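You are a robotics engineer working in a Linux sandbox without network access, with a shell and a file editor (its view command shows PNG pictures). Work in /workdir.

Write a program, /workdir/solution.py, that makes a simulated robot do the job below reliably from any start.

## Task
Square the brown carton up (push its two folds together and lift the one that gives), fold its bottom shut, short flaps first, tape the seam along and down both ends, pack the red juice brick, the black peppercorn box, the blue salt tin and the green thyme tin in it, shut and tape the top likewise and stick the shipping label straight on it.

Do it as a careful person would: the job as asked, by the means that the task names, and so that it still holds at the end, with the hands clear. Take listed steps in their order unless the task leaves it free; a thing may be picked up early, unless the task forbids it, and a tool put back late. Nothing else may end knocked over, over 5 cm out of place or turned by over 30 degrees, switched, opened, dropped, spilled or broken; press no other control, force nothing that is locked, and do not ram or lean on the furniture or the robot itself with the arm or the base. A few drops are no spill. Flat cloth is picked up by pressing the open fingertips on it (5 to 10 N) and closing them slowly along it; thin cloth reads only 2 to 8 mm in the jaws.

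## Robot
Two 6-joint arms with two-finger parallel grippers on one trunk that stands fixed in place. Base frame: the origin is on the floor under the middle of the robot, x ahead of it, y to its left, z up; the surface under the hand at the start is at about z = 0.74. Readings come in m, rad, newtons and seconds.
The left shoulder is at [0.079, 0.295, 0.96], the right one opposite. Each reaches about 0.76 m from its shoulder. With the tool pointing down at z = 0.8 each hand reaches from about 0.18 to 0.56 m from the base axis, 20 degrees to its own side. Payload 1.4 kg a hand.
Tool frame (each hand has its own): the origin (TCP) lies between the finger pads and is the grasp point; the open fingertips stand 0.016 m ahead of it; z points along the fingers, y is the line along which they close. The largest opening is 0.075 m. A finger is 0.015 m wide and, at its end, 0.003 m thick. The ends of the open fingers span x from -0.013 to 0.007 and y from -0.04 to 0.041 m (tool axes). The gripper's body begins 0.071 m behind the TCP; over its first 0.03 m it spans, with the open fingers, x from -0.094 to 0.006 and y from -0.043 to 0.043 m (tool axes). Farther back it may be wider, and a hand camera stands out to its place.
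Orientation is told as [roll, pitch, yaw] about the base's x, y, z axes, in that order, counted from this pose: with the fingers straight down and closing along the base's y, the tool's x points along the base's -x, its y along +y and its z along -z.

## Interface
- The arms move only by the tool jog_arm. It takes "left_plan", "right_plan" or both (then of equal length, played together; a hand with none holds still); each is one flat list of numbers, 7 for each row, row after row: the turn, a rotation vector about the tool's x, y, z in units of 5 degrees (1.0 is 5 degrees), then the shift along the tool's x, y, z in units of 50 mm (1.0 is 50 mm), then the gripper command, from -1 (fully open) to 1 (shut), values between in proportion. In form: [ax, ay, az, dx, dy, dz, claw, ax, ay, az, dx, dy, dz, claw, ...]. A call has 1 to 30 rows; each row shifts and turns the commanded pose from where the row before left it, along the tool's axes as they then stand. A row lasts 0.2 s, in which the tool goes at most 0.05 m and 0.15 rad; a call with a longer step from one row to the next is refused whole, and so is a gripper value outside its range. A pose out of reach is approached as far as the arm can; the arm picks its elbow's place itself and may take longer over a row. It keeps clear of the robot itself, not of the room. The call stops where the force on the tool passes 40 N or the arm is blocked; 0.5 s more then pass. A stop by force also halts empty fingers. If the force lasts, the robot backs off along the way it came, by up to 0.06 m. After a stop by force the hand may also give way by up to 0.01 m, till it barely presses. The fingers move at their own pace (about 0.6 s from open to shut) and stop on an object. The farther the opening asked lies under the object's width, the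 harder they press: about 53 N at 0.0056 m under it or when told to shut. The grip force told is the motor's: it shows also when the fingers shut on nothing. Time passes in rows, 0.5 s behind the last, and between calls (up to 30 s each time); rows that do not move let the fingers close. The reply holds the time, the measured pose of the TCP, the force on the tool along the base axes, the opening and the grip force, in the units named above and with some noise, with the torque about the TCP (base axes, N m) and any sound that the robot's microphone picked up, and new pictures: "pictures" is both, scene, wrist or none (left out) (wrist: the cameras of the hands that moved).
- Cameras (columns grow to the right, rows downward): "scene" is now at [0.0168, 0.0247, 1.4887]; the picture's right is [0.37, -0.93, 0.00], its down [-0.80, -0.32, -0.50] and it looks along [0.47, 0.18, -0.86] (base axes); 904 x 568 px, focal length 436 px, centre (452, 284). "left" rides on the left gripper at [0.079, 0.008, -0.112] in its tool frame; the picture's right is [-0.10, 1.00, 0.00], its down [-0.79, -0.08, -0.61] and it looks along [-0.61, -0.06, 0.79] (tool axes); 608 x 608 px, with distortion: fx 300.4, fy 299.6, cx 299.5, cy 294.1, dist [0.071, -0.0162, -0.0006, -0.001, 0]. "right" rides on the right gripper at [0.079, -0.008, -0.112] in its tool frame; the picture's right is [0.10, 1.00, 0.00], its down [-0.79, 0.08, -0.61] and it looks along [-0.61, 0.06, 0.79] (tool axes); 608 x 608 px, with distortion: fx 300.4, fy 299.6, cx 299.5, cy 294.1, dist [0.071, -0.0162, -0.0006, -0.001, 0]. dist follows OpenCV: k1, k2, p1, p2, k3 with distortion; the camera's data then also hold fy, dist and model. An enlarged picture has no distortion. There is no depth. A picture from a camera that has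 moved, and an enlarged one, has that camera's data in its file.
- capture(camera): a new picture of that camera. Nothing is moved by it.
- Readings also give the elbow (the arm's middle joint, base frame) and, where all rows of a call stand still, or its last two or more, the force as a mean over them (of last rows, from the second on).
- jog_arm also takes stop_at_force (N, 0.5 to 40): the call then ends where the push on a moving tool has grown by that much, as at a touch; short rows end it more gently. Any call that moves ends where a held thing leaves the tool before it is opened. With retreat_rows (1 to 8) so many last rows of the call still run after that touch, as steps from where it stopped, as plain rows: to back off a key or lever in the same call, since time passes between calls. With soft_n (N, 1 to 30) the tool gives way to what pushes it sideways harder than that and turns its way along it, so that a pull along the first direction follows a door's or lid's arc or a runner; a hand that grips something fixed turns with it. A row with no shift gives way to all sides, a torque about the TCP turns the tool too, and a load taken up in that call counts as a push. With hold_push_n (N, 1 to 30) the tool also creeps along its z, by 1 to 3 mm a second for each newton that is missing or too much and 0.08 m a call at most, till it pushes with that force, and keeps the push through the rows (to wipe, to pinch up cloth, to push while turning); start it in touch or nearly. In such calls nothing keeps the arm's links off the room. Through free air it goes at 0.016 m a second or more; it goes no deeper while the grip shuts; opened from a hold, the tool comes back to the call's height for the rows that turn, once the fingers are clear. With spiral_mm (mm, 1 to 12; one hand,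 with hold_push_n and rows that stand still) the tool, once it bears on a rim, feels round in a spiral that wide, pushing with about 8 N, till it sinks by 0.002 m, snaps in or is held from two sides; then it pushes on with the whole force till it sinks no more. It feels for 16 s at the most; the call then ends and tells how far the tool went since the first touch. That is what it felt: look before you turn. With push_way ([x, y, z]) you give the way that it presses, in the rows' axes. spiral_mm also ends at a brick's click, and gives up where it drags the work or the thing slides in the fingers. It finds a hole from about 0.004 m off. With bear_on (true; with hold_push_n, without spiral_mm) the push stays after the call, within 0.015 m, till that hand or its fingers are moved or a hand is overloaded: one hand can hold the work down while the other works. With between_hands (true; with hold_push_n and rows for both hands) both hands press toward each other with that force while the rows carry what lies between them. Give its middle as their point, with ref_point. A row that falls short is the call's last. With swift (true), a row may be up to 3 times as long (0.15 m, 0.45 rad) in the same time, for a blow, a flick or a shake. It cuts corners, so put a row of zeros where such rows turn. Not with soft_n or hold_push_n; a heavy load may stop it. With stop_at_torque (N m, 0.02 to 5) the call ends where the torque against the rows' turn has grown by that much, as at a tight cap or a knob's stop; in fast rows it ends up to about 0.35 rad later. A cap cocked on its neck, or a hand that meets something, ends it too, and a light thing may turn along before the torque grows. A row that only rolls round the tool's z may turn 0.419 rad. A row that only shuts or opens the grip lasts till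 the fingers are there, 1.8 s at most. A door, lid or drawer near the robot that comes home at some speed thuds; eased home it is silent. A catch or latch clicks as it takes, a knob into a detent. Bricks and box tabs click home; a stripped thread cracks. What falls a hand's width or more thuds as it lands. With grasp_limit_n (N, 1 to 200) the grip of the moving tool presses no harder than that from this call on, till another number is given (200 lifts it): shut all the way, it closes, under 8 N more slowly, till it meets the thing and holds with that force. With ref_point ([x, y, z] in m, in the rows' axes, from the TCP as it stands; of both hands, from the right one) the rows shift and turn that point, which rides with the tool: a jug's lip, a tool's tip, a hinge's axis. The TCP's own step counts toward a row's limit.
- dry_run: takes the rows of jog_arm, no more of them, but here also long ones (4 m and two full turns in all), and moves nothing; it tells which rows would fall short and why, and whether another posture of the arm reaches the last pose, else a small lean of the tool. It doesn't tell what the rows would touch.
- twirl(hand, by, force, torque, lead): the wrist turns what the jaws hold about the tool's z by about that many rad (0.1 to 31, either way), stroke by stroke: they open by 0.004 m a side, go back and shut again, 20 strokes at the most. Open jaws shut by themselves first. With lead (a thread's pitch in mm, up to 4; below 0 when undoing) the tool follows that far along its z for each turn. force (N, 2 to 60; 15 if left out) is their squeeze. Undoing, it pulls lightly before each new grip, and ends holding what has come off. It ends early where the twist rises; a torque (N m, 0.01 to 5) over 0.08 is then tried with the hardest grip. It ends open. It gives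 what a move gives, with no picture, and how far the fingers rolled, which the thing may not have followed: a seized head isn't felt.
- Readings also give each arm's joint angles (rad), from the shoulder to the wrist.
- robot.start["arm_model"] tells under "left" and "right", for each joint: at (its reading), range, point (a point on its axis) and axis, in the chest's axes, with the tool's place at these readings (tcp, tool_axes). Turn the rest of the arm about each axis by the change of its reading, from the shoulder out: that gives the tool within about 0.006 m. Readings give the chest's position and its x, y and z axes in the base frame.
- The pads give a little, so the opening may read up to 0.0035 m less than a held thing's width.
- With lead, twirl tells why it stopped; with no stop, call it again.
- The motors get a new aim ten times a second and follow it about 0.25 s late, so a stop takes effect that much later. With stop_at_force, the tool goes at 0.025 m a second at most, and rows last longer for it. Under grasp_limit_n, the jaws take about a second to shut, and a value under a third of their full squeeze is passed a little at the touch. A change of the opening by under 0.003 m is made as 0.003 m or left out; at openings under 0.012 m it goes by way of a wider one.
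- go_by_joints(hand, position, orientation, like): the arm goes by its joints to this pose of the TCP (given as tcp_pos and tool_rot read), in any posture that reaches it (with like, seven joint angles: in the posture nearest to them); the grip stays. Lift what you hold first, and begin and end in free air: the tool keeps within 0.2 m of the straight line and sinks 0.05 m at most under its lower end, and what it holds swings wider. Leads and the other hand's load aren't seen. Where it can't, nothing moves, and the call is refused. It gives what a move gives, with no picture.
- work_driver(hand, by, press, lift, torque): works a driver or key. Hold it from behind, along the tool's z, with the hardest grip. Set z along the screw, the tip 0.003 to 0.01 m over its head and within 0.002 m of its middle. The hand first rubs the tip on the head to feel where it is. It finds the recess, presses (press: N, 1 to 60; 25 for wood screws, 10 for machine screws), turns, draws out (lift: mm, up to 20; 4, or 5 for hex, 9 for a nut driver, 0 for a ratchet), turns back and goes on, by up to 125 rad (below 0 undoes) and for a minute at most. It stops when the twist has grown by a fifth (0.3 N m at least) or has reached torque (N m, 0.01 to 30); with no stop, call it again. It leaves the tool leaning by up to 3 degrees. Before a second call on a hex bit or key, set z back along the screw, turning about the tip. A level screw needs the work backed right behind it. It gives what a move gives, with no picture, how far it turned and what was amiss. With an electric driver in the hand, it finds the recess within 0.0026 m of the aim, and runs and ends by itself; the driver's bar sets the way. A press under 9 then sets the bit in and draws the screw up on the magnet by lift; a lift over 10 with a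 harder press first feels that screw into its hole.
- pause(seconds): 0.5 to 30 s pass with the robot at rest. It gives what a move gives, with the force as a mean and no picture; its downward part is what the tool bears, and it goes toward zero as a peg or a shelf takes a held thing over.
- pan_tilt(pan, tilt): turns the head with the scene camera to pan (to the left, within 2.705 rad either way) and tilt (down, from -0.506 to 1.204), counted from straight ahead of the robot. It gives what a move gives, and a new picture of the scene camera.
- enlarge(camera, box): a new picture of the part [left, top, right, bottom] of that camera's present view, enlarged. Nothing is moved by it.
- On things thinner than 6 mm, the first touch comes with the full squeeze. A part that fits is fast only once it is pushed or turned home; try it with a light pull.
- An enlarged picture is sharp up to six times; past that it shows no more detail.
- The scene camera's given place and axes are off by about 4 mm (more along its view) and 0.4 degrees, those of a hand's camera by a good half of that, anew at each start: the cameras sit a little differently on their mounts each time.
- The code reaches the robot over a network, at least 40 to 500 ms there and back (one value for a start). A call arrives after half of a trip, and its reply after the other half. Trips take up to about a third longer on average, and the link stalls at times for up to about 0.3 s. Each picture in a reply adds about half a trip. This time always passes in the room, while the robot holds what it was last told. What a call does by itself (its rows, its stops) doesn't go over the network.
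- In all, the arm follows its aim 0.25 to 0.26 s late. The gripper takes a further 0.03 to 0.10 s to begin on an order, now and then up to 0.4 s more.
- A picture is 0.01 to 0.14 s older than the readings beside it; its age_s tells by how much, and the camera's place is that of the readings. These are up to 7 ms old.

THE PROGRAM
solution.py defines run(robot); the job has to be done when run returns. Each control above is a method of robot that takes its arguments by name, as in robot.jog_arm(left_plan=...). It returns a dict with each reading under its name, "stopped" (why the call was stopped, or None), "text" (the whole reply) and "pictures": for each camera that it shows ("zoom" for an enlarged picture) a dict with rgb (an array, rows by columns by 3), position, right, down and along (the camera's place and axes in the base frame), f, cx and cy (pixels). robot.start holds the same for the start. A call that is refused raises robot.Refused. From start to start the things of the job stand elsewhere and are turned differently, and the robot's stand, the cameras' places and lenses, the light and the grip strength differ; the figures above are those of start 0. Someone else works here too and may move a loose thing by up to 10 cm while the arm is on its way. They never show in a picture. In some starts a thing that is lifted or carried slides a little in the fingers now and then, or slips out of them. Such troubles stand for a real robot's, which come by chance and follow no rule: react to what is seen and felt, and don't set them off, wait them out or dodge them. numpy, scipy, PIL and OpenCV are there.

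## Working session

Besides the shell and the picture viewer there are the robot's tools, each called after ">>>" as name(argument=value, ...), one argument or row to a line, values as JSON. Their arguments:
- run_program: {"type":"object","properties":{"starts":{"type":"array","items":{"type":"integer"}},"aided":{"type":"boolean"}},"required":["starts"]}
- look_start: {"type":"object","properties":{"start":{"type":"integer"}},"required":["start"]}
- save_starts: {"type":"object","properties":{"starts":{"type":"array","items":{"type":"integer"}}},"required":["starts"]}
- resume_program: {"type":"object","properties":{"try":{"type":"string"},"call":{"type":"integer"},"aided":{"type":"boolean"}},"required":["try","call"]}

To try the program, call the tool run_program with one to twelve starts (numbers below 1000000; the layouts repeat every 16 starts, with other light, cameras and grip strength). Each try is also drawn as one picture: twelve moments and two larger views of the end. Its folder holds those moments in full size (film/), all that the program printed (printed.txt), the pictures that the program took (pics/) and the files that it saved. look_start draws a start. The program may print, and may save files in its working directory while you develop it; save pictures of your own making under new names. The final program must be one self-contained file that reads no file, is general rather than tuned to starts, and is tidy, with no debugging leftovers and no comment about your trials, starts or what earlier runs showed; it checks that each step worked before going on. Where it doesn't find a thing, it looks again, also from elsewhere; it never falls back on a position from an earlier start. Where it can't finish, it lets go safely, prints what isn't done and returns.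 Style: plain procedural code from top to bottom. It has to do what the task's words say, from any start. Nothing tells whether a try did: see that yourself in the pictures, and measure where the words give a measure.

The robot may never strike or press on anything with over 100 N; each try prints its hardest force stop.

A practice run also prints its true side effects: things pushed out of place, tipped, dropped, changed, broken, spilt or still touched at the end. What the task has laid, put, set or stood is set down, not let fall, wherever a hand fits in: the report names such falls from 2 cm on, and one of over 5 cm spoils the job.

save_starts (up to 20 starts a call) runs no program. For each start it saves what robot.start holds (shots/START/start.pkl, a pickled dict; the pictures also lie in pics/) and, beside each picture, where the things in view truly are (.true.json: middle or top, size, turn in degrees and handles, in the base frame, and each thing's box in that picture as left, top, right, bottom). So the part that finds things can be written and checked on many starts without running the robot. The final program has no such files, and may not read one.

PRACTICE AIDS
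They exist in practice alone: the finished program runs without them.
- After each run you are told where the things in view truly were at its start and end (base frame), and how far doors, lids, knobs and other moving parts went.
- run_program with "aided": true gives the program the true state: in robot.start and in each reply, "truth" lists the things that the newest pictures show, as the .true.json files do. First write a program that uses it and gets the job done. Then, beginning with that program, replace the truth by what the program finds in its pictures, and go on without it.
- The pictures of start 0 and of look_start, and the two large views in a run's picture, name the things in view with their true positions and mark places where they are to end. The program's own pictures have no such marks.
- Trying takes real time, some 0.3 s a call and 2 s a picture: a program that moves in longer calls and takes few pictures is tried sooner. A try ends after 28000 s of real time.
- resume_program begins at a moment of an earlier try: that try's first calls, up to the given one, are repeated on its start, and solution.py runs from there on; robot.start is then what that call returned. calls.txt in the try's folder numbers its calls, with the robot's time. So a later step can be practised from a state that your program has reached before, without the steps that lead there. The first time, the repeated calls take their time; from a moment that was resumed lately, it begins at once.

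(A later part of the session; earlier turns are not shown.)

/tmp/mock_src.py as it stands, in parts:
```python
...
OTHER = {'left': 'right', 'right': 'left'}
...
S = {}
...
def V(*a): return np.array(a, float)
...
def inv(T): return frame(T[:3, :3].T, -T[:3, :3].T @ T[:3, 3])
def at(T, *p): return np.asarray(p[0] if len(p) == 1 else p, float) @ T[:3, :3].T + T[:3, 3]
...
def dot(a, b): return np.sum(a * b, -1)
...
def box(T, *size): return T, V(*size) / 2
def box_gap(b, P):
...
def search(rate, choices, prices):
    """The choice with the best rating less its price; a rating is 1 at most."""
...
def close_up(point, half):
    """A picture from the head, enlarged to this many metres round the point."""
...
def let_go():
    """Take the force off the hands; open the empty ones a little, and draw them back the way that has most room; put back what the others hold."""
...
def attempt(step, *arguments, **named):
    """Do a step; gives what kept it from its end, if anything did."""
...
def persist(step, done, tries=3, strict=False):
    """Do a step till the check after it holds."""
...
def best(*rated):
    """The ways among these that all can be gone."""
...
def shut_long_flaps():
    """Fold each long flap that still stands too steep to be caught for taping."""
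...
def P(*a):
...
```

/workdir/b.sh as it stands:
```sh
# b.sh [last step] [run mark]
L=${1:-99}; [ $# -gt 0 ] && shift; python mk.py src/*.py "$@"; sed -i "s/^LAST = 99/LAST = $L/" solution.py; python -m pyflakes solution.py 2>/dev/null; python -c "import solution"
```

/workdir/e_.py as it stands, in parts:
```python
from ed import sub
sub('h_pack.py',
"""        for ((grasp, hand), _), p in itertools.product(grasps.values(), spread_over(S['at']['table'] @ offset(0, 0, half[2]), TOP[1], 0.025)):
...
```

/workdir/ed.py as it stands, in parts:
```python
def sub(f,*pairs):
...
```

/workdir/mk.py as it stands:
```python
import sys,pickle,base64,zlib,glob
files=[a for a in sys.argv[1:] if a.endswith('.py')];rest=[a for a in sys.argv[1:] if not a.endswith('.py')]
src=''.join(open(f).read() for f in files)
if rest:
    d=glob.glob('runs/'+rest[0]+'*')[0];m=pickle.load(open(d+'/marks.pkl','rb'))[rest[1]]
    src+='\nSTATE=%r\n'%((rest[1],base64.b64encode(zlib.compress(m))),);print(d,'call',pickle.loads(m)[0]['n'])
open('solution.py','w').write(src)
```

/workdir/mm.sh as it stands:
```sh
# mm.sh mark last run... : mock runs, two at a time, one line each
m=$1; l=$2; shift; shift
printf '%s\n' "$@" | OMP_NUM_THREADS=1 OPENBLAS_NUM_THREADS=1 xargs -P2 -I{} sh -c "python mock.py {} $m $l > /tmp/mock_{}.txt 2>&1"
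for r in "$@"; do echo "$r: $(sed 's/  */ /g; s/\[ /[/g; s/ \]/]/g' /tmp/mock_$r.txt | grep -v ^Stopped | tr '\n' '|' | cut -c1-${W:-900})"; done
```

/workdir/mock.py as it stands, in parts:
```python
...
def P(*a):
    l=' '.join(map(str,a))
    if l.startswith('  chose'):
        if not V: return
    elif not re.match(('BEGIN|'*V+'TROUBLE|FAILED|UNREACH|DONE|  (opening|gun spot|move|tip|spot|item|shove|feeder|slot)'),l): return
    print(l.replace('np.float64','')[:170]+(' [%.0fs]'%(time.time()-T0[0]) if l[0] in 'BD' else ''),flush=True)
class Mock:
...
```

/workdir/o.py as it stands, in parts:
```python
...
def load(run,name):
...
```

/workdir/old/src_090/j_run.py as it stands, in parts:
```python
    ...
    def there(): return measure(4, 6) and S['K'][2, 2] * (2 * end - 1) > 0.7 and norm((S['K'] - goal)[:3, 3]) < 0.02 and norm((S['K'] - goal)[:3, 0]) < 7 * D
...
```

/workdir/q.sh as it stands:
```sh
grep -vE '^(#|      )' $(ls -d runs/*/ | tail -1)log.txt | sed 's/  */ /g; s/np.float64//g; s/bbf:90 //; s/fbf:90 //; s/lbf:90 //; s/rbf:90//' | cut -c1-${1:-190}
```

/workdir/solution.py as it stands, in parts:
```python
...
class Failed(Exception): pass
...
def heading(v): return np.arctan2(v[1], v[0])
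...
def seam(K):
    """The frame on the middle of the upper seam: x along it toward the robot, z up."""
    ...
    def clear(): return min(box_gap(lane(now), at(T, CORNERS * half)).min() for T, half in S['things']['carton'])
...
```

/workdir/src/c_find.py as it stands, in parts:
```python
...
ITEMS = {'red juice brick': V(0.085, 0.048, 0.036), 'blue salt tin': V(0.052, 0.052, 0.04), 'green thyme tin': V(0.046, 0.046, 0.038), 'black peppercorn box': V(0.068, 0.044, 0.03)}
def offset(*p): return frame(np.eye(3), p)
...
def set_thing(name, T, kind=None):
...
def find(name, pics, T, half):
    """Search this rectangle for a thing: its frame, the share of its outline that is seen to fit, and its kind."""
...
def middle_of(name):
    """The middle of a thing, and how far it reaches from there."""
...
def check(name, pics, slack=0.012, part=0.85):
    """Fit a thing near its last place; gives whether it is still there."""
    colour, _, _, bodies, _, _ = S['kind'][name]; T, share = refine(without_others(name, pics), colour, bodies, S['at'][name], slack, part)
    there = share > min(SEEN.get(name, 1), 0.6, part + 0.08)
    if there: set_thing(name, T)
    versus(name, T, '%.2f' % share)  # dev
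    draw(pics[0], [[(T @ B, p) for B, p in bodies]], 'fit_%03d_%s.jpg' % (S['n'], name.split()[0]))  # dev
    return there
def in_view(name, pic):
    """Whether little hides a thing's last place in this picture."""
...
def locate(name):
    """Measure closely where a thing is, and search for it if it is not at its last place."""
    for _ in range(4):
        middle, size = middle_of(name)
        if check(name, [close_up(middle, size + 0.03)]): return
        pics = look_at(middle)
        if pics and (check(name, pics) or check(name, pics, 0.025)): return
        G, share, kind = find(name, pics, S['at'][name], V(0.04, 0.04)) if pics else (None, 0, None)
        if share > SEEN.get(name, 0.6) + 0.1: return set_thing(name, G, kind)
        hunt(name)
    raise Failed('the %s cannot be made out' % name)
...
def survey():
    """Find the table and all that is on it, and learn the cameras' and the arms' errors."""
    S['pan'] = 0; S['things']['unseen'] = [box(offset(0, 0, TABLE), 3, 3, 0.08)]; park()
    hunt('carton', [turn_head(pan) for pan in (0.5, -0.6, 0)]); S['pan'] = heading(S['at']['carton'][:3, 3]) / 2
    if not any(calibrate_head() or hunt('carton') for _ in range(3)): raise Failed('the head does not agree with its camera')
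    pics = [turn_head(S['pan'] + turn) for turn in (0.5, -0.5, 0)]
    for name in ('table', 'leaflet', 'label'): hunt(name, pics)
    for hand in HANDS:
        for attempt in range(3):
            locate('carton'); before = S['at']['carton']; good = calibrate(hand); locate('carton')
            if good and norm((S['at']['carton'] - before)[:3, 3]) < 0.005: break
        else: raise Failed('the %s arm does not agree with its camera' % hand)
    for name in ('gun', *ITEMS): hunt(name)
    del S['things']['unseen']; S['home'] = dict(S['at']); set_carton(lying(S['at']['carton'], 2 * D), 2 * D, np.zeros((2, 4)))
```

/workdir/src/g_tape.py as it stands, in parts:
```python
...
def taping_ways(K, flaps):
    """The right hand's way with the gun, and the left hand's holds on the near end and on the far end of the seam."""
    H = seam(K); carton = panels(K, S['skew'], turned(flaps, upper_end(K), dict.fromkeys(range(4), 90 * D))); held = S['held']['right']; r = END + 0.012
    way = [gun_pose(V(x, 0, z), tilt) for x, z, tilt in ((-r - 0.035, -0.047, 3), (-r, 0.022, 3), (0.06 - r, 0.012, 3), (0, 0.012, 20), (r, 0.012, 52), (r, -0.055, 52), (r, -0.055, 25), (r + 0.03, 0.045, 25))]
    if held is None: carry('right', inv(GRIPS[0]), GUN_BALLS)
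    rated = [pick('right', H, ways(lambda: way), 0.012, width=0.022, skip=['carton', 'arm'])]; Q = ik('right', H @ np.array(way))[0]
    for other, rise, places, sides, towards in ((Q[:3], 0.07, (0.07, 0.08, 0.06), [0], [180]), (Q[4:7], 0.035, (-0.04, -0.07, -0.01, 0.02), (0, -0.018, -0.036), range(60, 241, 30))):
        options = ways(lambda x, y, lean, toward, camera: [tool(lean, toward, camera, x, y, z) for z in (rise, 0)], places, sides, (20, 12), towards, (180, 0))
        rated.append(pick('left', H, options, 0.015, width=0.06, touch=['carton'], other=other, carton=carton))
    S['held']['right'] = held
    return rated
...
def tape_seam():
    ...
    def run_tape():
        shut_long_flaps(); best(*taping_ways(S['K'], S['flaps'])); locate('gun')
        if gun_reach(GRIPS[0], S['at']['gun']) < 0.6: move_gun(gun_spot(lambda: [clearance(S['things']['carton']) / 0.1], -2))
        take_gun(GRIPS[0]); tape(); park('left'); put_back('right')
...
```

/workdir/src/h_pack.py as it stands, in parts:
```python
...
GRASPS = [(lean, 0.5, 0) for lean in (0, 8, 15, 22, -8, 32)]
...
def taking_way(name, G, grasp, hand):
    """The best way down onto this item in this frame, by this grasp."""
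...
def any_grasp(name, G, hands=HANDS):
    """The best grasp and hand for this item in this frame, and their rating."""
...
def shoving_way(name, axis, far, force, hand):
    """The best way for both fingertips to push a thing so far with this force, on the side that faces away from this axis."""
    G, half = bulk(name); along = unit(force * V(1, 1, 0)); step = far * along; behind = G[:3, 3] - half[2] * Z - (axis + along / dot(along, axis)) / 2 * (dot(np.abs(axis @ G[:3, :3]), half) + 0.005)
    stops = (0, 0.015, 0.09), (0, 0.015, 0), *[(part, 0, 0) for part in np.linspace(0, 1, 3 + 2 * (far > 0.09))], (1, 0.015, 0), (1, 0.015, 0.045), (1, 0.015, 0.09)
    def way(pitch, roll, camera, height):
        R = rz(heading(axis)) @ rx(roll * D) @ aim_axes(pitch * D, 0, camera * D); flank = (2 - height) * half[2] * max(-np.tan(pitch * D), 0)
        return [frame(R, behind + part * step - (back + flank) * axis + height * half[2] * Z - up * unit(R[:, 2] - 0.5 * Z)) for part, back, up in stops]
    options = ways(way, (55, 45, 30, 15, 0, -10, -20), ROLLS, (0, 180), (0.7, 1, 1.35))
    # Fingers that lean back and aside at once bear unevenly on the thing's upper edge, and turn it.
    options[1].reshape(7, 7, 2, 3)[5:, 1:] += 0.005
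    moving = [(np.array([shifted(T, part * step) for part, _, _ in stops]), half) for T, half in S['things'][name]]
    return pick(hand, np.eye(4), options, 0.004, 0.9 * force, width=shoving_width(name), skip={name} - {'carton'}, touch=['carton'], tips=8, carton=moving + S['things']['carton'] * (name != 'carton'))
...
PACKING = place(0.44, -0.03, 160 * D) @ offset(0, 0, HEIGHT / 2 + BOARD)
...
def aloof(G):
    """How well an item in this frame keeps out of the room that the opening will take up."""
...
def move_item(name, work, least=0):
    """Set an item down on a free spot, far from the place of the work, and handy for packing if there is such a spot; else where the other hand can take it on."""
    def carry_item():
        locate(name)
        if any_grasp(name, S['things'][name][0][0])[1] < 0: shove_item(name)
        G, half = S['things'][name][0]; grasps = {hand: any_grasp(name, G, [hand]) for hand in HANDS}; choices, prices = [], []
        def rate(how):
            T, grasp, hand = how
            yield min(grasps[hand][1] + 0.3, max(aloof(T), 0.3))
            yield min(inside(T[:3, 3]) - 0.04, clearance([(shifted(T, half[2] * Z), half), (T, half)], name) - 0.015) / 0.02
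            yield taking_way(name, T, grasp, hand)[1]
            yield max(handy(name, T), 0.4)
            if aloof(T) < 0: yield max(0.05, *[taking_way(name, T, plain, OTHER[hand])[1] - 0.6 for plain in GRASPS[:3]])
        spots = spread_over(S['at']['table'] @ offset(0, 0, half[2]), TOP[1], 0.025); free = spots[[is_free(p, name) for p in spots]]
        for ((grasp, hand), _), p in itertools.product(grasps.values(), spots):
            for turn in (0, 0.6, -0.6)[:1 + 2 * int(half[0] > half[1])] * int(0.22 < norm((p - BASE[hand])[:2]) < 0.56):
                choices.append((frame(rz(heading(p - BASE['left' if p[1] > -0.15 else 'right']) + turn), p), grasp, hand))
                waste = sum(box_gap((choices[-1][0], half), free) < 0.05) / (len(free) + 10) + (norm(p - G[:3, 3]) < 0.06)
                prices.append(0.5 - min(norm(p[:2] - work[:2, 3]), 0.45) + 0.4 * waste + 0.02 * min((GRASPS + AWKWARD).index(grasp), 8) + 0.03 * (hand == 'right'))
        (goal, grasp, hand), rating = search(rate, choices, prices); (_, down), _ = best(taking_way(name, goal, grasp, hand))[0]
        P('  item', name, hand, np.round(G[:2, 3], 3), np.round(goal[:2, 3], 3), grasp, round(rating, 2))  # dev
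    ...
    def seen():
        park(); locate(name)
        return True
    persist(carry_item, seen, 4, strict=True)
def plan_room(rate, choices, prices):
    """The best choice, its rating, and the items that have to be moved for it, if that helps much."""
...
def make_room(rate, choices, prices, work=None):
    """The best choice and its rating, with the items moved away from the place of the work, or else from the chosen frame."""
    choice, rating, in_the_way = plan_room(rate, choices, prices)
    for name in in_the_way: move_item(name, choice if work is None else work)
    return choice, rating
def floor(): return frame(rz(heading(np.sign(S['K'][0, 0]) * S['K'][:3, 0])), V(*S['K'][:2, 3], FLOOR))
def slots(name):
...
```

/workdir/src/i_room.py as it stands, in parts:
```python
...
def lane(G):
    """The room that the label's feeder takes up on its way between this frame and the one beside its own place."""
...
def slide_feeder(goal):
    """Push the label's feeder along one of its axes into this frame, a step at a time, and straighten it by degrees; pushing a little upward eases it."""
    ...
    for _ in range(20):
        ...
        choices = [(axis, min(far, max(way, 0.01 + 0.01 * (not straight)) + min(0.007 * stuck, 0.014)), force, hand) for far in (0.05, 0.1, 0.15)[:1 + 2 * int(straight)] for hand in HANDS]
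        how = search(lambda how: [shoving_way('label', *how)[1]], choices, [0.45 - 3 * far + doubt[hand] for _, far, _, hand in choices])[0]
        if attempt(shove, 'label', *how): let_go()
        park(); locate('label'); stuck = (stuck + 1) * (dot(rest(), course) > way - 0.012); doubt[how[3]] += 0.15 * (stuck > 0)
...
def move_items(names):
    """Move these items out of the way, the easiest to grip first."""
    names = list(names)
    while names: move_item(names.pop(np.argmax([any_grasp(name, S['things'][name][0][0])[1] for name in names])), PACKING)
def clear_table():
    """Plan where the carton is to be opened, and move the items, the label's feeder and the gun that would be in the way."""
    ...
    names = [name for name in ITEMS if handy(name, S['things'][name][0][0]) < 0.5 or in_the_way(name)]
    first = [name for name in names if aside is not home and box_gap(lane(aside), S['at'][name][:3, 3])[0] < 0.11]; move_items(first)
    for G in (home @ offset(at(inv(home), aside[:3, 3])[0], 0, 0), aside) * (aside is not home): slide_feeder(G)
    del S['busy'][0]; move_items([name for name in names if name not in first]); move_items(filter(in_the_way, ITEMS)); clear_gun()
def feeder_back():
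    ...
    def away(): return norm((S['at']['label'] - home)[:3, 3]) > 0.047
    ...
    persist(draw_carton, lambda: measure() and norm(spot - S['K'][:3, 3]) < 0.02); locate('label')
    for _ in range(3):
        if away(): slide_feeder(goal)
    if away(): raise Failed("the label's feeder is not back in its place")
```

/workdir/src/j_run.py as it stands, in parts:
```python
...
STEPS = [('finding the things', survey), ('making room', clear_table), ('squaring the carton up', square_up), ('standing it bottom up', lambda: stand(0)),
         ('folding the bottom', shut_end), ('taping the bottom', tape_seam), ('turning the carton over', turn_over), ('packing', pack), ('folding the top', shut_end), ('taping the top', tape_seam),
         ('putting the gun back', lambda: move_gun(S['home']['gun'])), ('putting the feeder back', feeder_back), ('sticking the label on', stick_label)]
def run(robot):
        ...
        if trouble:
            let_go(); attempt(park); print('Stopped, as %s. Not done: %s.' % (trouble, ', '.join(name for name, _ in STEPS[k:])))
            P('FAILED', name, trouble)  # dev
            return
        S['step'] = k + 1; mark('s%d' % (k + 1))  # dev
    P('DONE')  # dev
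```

View /workdir/v/m.png

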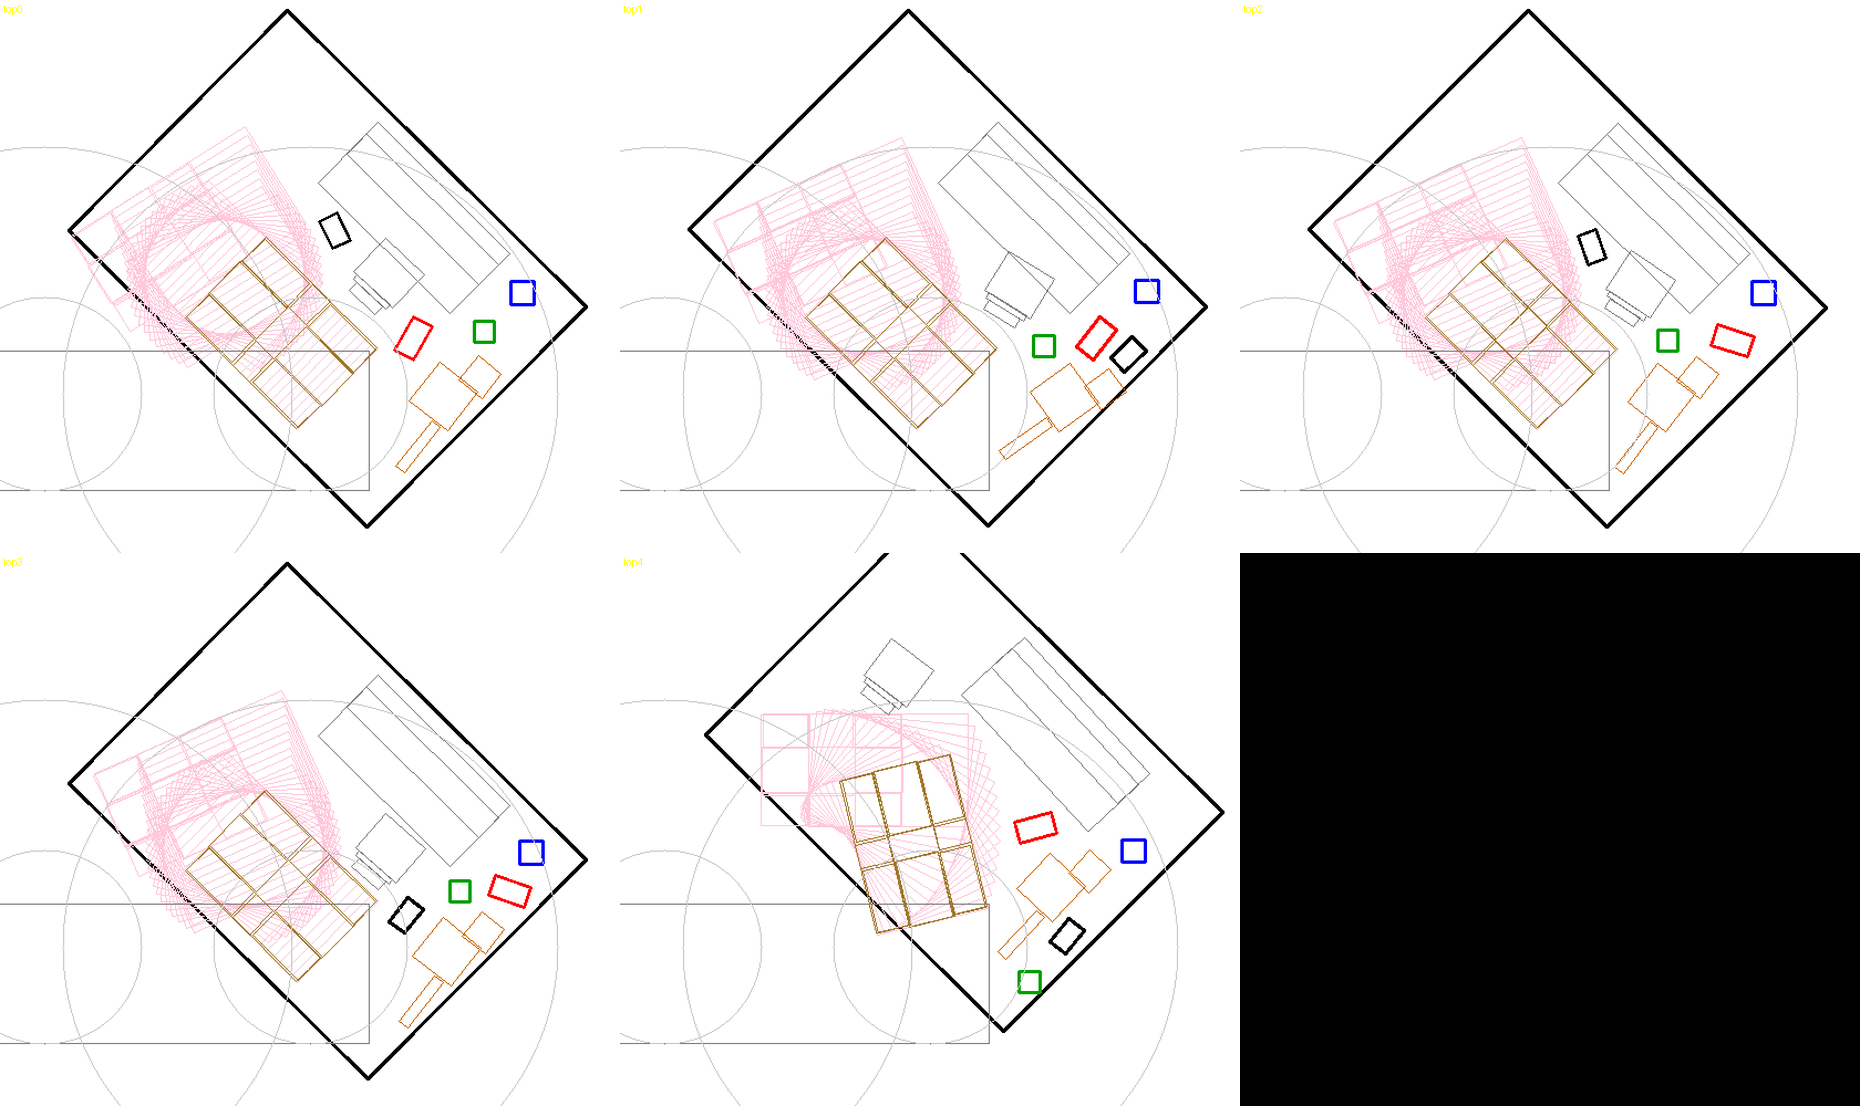

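```bash
cd /workdir && cat > e1.py <<'EOF'
from ed import sub
sub('c_find.py',
'''    """Fit a thing near its last place; gives whether it is still there."""''',
'''    """Fit a thing near its last place; gives the share of its outline that fits if it is still there, else zero."""''',
'''    return there
def in_view''', '''    return share * there
def in_view''',
'''        middle, size = middle_of(name)
        if check(name, [close_up(middle, size + 0.03)]): return
''', '''        middle, size = middle_of(name); pics = [close_up(middle, size + 0.03)]; fit = check(name, pics)
        if name in ITEMS and 0 < fit < 0.8:
            G, share, kind = find(name, pics, S['at'][name], V(0.027, 0.027))
            P('  second look', round(fit, 2), round(share, 2))  # dev
            if share > fit + 0.1: set_thing(name, G, kind)
        if fit: return
''',
"        for attempt in range(3):\n", "        for _ in range(3):\n")
sub('h_pack.py',
'''    stops = (0, 0.015, 0.09), (0, 0.015, 0), *[(part, 0, 0) for part in np.linspace(0, 1, 3 + 2 * (far > 0.09))], (1, 0.015, 0), (1, 0.015, 0.045), (1, 0.015, 0.09)
''', '''    # The fingers come and go farther back where the label's free end sticks out over them.
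    off = 0.035 if name == 'label' and dot(axis, G[:3, 0]) > 0.7 else 0.015
    stops = (0, off, 0.09), (0, off, 0), *[(part, 0, 0) for part in np.linspace(0, 1, 3 + 2 * (far > 0.09))], (1, off, 0), (1, off, 0.045), (1, off, 0.09)
''',
'''    """Set an item down on a free spot, far from the place of the work, and handy for packing if there is such a spot; else where the other hand can take it on."""
''', '''    """Set an item down on a free spot, far from the place of the work, and handy for packing if there is such a spot; if need be, by way of the other hand."""
''',
'''            if aloof(T) < 0: yield max(0.05, *[taking_way(name, T, plain, OTHER[hand])[1] - 0.6 for plain in GRASPS[:3]])
''', '''            if aloof(T) < 0: yield max(0.05, *[taking_way(name, T, plain, OTHER[hand])[1] - 0.6 for plain in GRASPS[:3]]) if relay else aloof(T)
''',
'''    persist(carry_item, seen, 4, strict=True)
def plan_room''', '''    for relay in (aloof(S['at'][name]) < 0, False):
        persist(carry_item, seen, 4, strict=True)
        if aloof(S['at'][name]) > -0.25: return
def plan_room''',
'''    choice, rating, in_the_way = plan_room(rate, choices, prices)
    for name in in_the_way: move_item(name, choice if work is None else work)
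    return choice, rating
''', '''    for _ in range(3):
        choice, rating, in_the_way = plan_room(rate, choices, prices)
        if not in_the_way: return choice, rating
        for name in in_the_way: attempt(move_item, name, choice if work is None else work)
    return search(rate, choices, prices)
''')
sub('i_room.py',
'''        how = search(lambda how: [shoving_way('label', *how)[1]], choices, [0.45 - 3 * far + doubt[hand] for _, far, _, hand in choices])[0]
''', '''        how = best(search(lambda how: [shoving_way('label', *how)[1]], choices, [0.45 - 3 * far + doubt[hand] for _, far, _, hand in choices]))[0][0]
''',
'''    while names: move_item(names.pop(np.argmax([any_grasp(name, S['things'][name][0][0])[1] for name in names])), PACKING)
''', '''    while names: attempt(move_item, names.pop(np.argmax([any_grasp(name, S['things'][name][0][0])[1] for name in names])), PACKING)
''',
'''    first = [name for name in names if aside is not home and box_gap(lane(aside), S['at'][name][:3, 3])[0] < 0.11]; move_items(first)
    for G in (home @ offset(at(inv(home), aside[:3, 3])[0], 0, 0), aside) * (aside is not home): slide_feeder(G)
''', '''    pushing_room = [lane(aside), box(home @ offset(-0.06, 0, -0.05), 0.12, 0, 0.05)] * (aside is not home)
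    first = [name for name in names if any(box_gap(b, S['at'][name][:3, 3])[0] < 0.11 for b in pushing_room)]; move_items(first)
    for G in (home @ offset(at(inv(home), aside[:3, 3])[0], 0, 0), aside) * (aside is not home): attempt(slide_feeder, G)
''',
'''        if away(): slide_feeder(goal)
''', '''        if away(): attempt(slide_feeder, goal)
''')
sub('g_tape.py',
"(0, 0.012, 20), (r, 0.012, 52),", "(0, 0.012, 20), (r - 0.025, 0.012, 52), (r, 0.012, 52),",
"(Q[4:7], 0.035,", "(Q[4:8], 0.035,",
"shut_long_flaps(); best(*taping_ways(S['K'], S['flaps'])); locate('gun')", "shut_long_flaps(); best(*[(way, rating - 0.4) for way, rating in taping_ways(S['K'], S['flaps'])]); locate('gun')")
sub('j_run.py',
'''            let_go(); attempt(park); print('Stopped, as %s. Not done: %s.' % (trouble, ', '.join(name for name, _ in STEPS[k:])))
            P('FAILED', name, trouble)  # dev
            return
''', '''            undone = STEPS[k:k + 1] if name.startswith('putting') else STEPS[k:]
            let_go(); attempt(park); print('Not done, as %s: %s.' % (trouble, ', '.join(name for name, _ in undone)))
            P('FAILED', name, trouble)  # dev
            if undone[-1] is STEPS[-1]: return
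''')
EOF
python e1.py && sh b.sh && cat mf.sh && for s in 241 244 246 248 249 265 274 281; do echo -n "$s: "; awk '/BEGIN taping/{c=0;f=1} f&&/chose/{c++; if(c<=3) printf "%s ", $0; if(c==3){f=0; print ""}}' runs/122_start$s/log.txt | sed 's/chose//g; s/np.float64//g; s/np.int64//g' | cut -c1-260; done
```

```text
# mf.sh mark last runs: mock, short
W=${W:-2600} sh mm.sh "$@" | sed 's/low shove [^|]*|//g; s/shove label right [^|]*|/s/g; s/ juice brick\| salt tin\| thyme tin\| peppercorn box//g; s/, 0.5, 0)/)/g; s/9999[0-9]*//g'
241:    left [1, 45, 0, -1] 0.012 {}    right [1, 15, 0.05, 1] -1.0371 {'reach': ((-0.37), 0, [1.5, 0.6, 1.9, 1.9, -0.9, -0.9]), 'plate': ((0.012), 6), 'carton': ((-0.01), 6), 'self': ((-0.07), 1)}    left [1, -15, 0.05, -1] -1.0091 {'reach': ((-0.09), 0, [-0.6, 0.
   right [] 0.012 {}    left [0.07, 0, 20, 180, 180] 0.015 {}    left [0.02, -0.036, 20, 90, 0] 0.0108 {'arm': ((0.011), 0)} 
244:    right [] 0.012 {}    left [0.07, 0, 20, 180, 180] 0.015 {}    left [0.02, -0.036, 20, 90, 0] 0.0108 {'reach': ((0.12), 0, [-0.4, 0.7, 1.0, 1.4, -0.3, -1.4]), 'arm': ((0.011), 0)} 
   right [] 0.012 {}    left [0.07, 0, 20, 180, 180] 0.015 {}    left [0.02, -0.036, 20, 90, 0] 0.0108 {'arm': ((0.011), 0)} 
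246:    right [] 0.012 {}    left [0.07, 0, 20, 180, 180] 0.015 {}    left [0.02, -0.036, 20, 90, 0] 0.0067 {'reach': ((0.07), 0, [-0.5, 0.8, 0.9, 1.5, -0.4, -1.8]), 'arm': ((0.011), 0)} 
   right [] 0.012 {}    left [0.07, 0, 20, 180, 180] 0.015 {}    left [0.02, -0.036, 20, 90, 0] 0.0108 {'reach': ((0.15), 0, [-0.4, 0.9, 0.9, 1.4, -0.4, -1.6]), 'arm': ((0.011), 0)} 
248:    left [1, 15, 0, -1] 0.0105 {'carton': ((0.01), 1)}    right [1, 15, 0.05, 1] -1.0483 {'reach': ((-0.48), 0, [1.4, 0.8, 1.5, 2.0, -0.9, -1.1]), 'plate': ((-0.0), 6), 'carton': ((-0.01), 9), 'self': ((-0.078), 1)}    left [1, -15, 0.05, -1] -1.007 {'reach': (
   right [] 0.0118 {'plate': ((0.012), 5)}    left [0.07, 0, 20, 180, 180] 0.015 {}    left [0.02, -0.036, 20, 90, 0] 0.0108 {'arm': ((0.011), 0)} 
249:    right [] 0.012 {}    left [0.08, 0, 20, 180, 180] 0.015 {}    left [0.02, -0.036, 20, 90, 0] 0.0036 {'reach': ((0.04), 0, [-0.6, 0.9, 0.7, 1.5, -0.3, -1.8]), 'arm': ((0.011), 0)} 
   right [] 0.0109 {'self': ((0.011), 5)}    left [0.07, 0, 20, 180, 180] 0.015 {}    left [0.02, -0.036, 20, 90, 0] 0.0108 {'arm': ((0.011), 0)} 
265:    left [1, 15, 0, -1] 0.0047 {'carton': ((0.005), 8)}    right [1, 15, 0.05, 1] -1.0522 {'reach': ((-0.52), 0, [1.2, 0.9, 1.3, 2.1, -1.1, -1.2]), 'plate': ((0.001), 10), 'carton': ((-0.01), 9), 'self': ((0.008), 10)}    left [1, 0, 0, 1] -1.096 {'reach': ((-0
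   right [] 0.012 {}    left [0.07, 0, 20, 180, 180] 0.015 {}    left [0.02, -0.036, 12, 90, 0] 0.0085 {'arm': ((0.008), 1)} 
274:    right [] 0.012 {}    left [0.07, 0, 20, 180, 180] 0.015 {}    left [0.02, -0.036, 20, 90, 0] 0.0108 {'reach': ((0.11), 0, [-0.6, 0.7, 0.9, 1.4, -0.4, -1.8]), 'arm': ((0.011), 0)} 
   right [] 0.0086 {'self': ((0.009), 5)}    left [0.07, 0, 20, 180, 180] 0.015 {}    left [0.02, -0.036, 20, 90, 0] 0.0108 {'arm': ((0.011), 0)} 
281:    right [] -0.0051 {'mast': ((-0.005), 5)}    left [0.07, 0, 20, 180, 180] 0.015 {}    left [0.02, -0.036, 20, 90, 0] 0.0108 {'arm': ((0.011), 0)} 
   right [] -0.0062 {'self': ((-0.006), 5)}    left [0.07, 0, 20, 180, 180] 0.015 {}    left [0.02, -0.036, 20, 90, 0] 0.0108 {'arm': ((0.011), 0)} 
```

```bash
cd /workdir && cat > t1.py <<'EOF'
import pickle, sys, glob, numpy as np
import solution as s
S = s.S
for run in sys.argv[1:]:
    M = pickle.load(open('runs/%s/marks.pkl' % run, 'rb'))
    for m in ('s5', 's9'):
        if m not in M: continue
        st, tr = pickle.loads(M[m]); S.clear(); S.update(st); S['quiet'] = True; S['last'] = {}
        a = s.taping_ways(S['K'], S['flaps']); K = S['K']
        b = s.taping_ways(S['spot'], S['flaps'])
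        H = s.seam(S['spot']); 
        print(run, m, np.round(K[:2,3],3), round(s.heading(K[:3,0])/s.D), np.round([r for _, r in a], 2), 'spot', np.round(S['spot'][:2,3],3), round(s.heading(S['spot'][:3,0])/s.D), np.round([r for _, r in b], 2), np.round((s.inv(H) @ b[2][0][1])[:3,3],3))
EOF
python t1.py 122_start{241,244,246,248,249,265,274,281,280}; grep -n "BEGIN taping" -A60 runs/122_start281/log.txt | grep "chose right \[\]\|TROUBLE\|move " | cut -c1-150
```

```text
122_start241 s5 [ 0.298 -0.112] 149 [-3.76  1.    1.  ] spot [ 0.42  -0.045] 160 [1.   1.   0.72] [ 0.02  -0.036  0.   ]
122_start241 s9 [ 0.44  -0.041] 147 [1.   1.   0.72] spot [ 0.435 -0.045] 160 [1. 1. 1.] [-0.04  -0.036  0.   ]
122_start244 s5 [ 0.417 -0.012] 152 [1.   1.   0.72] spot [ 0.405 -0.005] 155 [1. 1. 1.] [-0.04  -0.036  0.   ]
122_start244 s9 [ 0.447 -0.025] -30 [1.   1.   0.72] spot [ 0.435 -0.045] -20 [0.93 1.   1.  ] [-0.04  -0.036  0.   ]
122_start246 s5 [ 0.423 -0.05 ] 162 [1.   1.   0.44] spot [ 0.42  -0.045] 165 [1.   1.   0.72] [ 0.02  -0.036  0.   ]
122_start246 s9 [ 0.443 -0.026] 154 [1.   1.   0.72] spot [ 0.435 -0.045] 160 [1.   1.   0.93] [-0.01  -0.018  0.   ]
122_start248 s5 [ 0.335 -0.064] 146 [-4.7  1.   1. ] spot [ 0.405 -0.025] 155 [1.   1.   0.72] [ 0.02  -0.036  0.   ]
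122_start248 s9 [ 0.436 -0.051] 152 [0.99 1.   0.72] spot [ 0.435 -0.065] 160 [1. 1. 1.] [-0.01  -0.018  0.   ]
122_start249 s5 [ 0.403 -0.107] 154 [1.   1.   0.24] spot [ 0.405 -0.085] 160 [1.   1.   0.72] [ 0.02  -0.036  0.   ]
122_start249 s9 [ 0.438 -0.064] 148 [0.91 1.   0.72] spot [ 0.435 -0.065] 160 [1. 1. 1.] [-0.01  -0.018  0.   ]
122_start265 s5 [ 0.425 -0.052] 146 [1.   1.   0.03] spot [ 0.42  -0.045] 160 [1.   1.   0.77] [-0.01  -0.018  0.   ]
122_start265 s9 [ 0.447 -0.048] 151 [1.   1.   0.56] spot [ 0.435 -0.065] 160 [1. 1. 1.] [-0.01  -0.018  0.   ]
122_start274 s5 [ 0.404 -0.074] 156 [1.   1.   0.72] spot [ 0.405 -0.065] 160 [1.   1.   0.72] [ 0.02  -0.036  0.   ]
122_start274 s9 [ 0.438 -0.046] 151 [0.72 1.   0.72] spot [ 0.435 -0.045] 160 [0.88 1.   1.  ] [-0.01  -0.018  0.   ]
122_start281 s5 [ 0.387 -0.043] 153 [-0.42  1.    0.72] spot [ 0.42  -0.045] 160 [1.   1.   0.72] [ 0.02  -0.036  0.   ]
122_start281 s9 [ 0.427 -0.051] 149 [-0.52  1.    0.72] spot [ 0.435 -0.065] 160 [1. 1. 1.] [-0.01  -0.018  0.   ]
122_start280 s5 [ 0.401 -0.02 ] 145 [1.   1.   0.38] spot [ 0.405 -0.025] 155 [1.   1.   0.72] [ 0.02  -0.036  0.   ]
1363-  chose right [] -0.0051 {'mast': ((-0.005), 5)}
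1366-TROUBLE the hands cannot reach that
1383-  move left [ 0.42  -0.045  0.868] 160 0.6
1401-  chose right [] 0.012 {}
1408-  chose right [] 0.0135 {'table': ((0.013), 1)}
1419-  chose right [] 0.012 {}
2200-  chose right [] -0.0062 {'self': ((-0.006), 5)}
2203-TROUBLE the hands cannot reach that
2220-  move right [ 0.435 -0.065  0.795] 160 0.6
2238-  chose right [] 0.0119 {'self': ((0.012), 5)}
2245-  chose right [] 0.0125 {'table': ((0.013), 1)}
2256-  chose right [] 0.0119 {'self': ((0.012), 5)}
```

```bash
cd /workdir && sh mf.sh s1 2 122_start264 122_start248; sh mf.sh s1 2 122_start242 122_start258
```

```text
122_start264:  feeder [0.028 -0.35 0.] opening [0.42 -0.005] 32| item red right [0.414 -0.086] [0.186 -0.533] (-8) 1| item blue right [0.528 -0.018] [0.293 -0.78] (22) 1| item green right [0.364 -0.004] [0.204 -0.692] (0) 1| s low slide_feeder [-0.2]|  s low slide_feeder [0.1]|  s low slide_feeder [0.4]|  s item black left [0.418 0.151] [0.272 0.015] (0) 0.3| item black right [0.272 0.015] [0.133 -0.728] (0) 0.46| opening [0.42 -0.005] 32 0.84 []| gun spot [0.017 -0.534] -34 0.6 ready -5.1| opening spot [0.42 -0.005] 32 0.84|DONE [127s]|
122_start248:  feeder [0.028 -0.4 0.] opening [0.42 -0.055] 24| item red right [0.414 -0.086] [0.204 -0.693] (-8) 0.87| item blue right [0.528 -0.018] [0.293 -0.781] (22) 1| item green right [0.364 -0.004] [0.186 -0.569] (0) 0.53| s low slide_feeder [-0.2]|  s low slide_feeder [0.1]|  s low slide_feeder [0.4]|  s item black left [0.418 0.149] [0.414 0.156] (0) 0.31| opening [0.42 -0.055] 24 1 []| gun spot [0.005 -0.573] -28 0.83 ready 0.9| opening spot [0.42 -0.055] 24 1| item black left [0.414 0.156] [0.414 0.156] (28, 0.5, 14) 0.4|DONE [123s]|
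122_start242:  feeder [0.027 0.027 0.] opening [0.44 -0.105] 8| item blue right [0.502 -0.121] [0.342 -0.548] (0) 1| item black right [0.575 -0.086] [0.325 -0.778] (40, 0.5, 14) 1| low slide_feeder [-0.1]|  s s item red right [0.419 -0.031] [0.059 -0.584] (0) 0.46| item green right [0.651 -0.039] [-0.012 -0.513] (40) 0.42| opening [0.44 -0.105] 8 1.0 []| gun spot [0.241 -0.602] -112 0.76 ready 1.0| opening spot [0.44 -0.105] 8 0.76|DONE [54s]|
122_start258:  feeder [0.027 0.027 0.] opening [0.44 -0.13] 8| item blue right [0.504 -0.122] [0.365 -0.537] (0) 1| item black right [0.575 -0.086] [0.295 -0.785] (40, 0.5, 14) 1| low slide_feeder [-0.1]|  s s item red right [0.42 -0.032] [0.047 -0.573] (0) 0.5| item green right [0.652 -0.04] [0.277 -0.519] (40) 0.31| opening [0.44 -0.13] 8 0.95 []| gun spot [0.165 -0.561] -44 0.6 ready -68.1| opening spot [0.44 -0.13] 8 0.95|DONE [49s]|
```

```bash
cd /workdir && cat mm.sh; ls -t /tmp/m* m_* mock* 2>/dev/null | head
```

```text
# mm.sh mark last run... : mock runs, two at a time, one line each
m=$1; l=$2; shift; shift
printf '%s\n' "$@" | OMP_NUM_THREADS=1 OPENBLAS_NUM_THREADS=1 xargs -P2 -I{} sh -c "python mock.py {} $m $l > /tmp/mock_{}.txt 2>&1"
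for r in "$@"; do echo "$r: $(sed 's/  */ /g; s/\[ /[/g; s/ \]/]/g' /tmp/mock_$r.txt | grep -v ^Stopped | tr '\n' '|' | cut -c1-${W:-900})"; done
/tmp/mark_122_start242_s3.pkl
/tmp/mock_122_start242.txt
/tmp/mark_122_start258_s3.pkl
/tmp/mock_122_start258.txt
/tmp/mark_122_start242_s2.pkl
/tmp/mark_122_start258_s2.pkl
/tmp/mock_src.py
/tmp/mark_122_start264_s3.pkl
/tmp/mock_122_start264.txt
/tmp/mark_122_start248_s3.pkl
```

```bash
cd /workdir && cat /tmp/mock_122_start264.txt | cut -c1-200; grep -n "shove label\|shoved" -B1 runs/122_start249/log.txt | grep -v "^--" | cut -c1-220 | head -24;  grep -n "shove label" -B1 runs/122_start248/log.txt | cut -c1-220 | head -12
```

```text
  feeder [ 0.028 -0.35   0.   ] opening [ 0.42  -0.005] 32
  item red juice brick right [ 0.414 -0.086] [ 0.186 -0.533] (-8, 0.5, 0) 1
  item blue salt tin right [ 0.528 -0.018] [ 0.293 -0.78 ] (22, 0.5, 0) 1
  item green thyme tin right [ 0.364 -0.004] [ 0.204 -0.692] (0, 0.5, 0) 1
  shove label right [ 0.02 -0.02  0.  ] 1.0
   low slide_feeder [-0.2]
   low shove [-0.2]
  shove label right [-0.106 -0.106  0.   ] -0.2
   low slide_feeder [0.1]
   low shove [0.1]
  shove label right [-0.106 -0.106  0.   ] 0.1
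   low slide_feeder [0.4]
   low shove [0.4]
  shove label right [-0.035 -0.035  0.   ] 0.4
  item black peppercorn box left [0.418 0.151] [0.272 0.015] (0, 0.5, 0) 0.3
  item black peppercorn box right [0.272 0.015] [ 0.133 -0.728] (0, 0.5, 0) 0.46
  opening [ 0.42  -0.005] 32 0.84 []
  gun spot [ 0.017 -0.534] -34 0.6 ready -5.1
  opening spot [ 0.42  -0.005] 32 0.84
DONE [127s]
531-  chose right [55, 0, 0, 1] 0.004 {}
532:  shove label right [ 0.02 -0.02  0.  ] 1.0
548-    lag [ 0.004 -0.004 -0.014] 1.06 -0.09
549:   T shoved ([0.251, -0.18, 0.742], -135.0, 0) 
556-  chose right [-20, 15, 0, 0.7] -0.0006 {'carton': ((0.0), 2)}
557:  shove label right [-0.101 -0.111  0.   ] -0.2
613-  chose right [-20, 0, 0, 0.7] -0.0005 {'carton': ((-0.0), 2)}
614:  shove label right [-0.108 -0.104  0.   ] -0.1
673-  chose right [-20, 0, 0, 1] 0.0 {'carton': ((0.004), 2)}
674:  shove label right [-0.115 -0.097  0.   ] 0.0
731-  chose right [30, 45, 0, 1] 0.0014 {'reach': ((0.02), 0, [0.5, 1.1, 1.0, 1.5, -0.8, 0.1])}
732:  shove label right [-0.118 -0.093  0.   ] 0.4
756-    lag [-0.011  0.002 -0.018] 1.3 0.05
757:   T shoved ([0.251, -0.18, 0.742], -135.0, 0) 
771-  chose right [45, 15, 0, 0.7] 0.0019 {'table': ((0.003), 1)}
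772:  shove label right [-0.019 -0.012  0.   ] 0.5
784-    lag [ 0.002  0.004 -0.008] 0.82 0.15
785:   T shoved ([0.251, -0.18, 0.742], -135.0, 0) 
799-  chose right [45, 15, 0, 0.7] 0.002 {'table': ((0.003), 1)}
800:  shove label right [-0.02  -0.012  0.   ] 0.5
814-    lag [-0.     0.003 -0.011] 0.94 0.13
815:   T shoved ([0.251, -0.18, 0.742], -135.0, 0) 
1644-    lag [-0.008 -0.002  0.007] 0.7 -0.05
1645:   T shoved ([0.389, -0.12, 0.869], -29.0, 90) bbf:90 fbf:90 lbf:90 lw:87 rbf:90 rw:87
570-  chose right [30, 45, 0, 1.35] 0.0019 {'carton': ((0.004), 2)}
571:  shove label right [ 0.02 -0.02  0.  ] 0.5
--
595-  chose right [-20, 45, 0, 0.7] 0.0004 {'table': ((0.003), 1), 'carton': ((0.0), 6)}
596:  shove label right [-0.115 -0.097  0.   ] 0.1
--
637-  chose right [15, 45, 0, 0.7] 0.0001 {'table': ((0.002), 4)}
638:  shove label right [-0.04  -0.031  0.   ] 0.0
--
666-  chose right [15, 45, 0, 0.7] 0.0001 {'table': ((0.002), 6)}
667:  shove label right [-0.129 -0.077  0.   ] 0.0
--
```

```bash
cd /workdir && sh b.sh && cp -r src old/src_123
```

```text
(no output)
```

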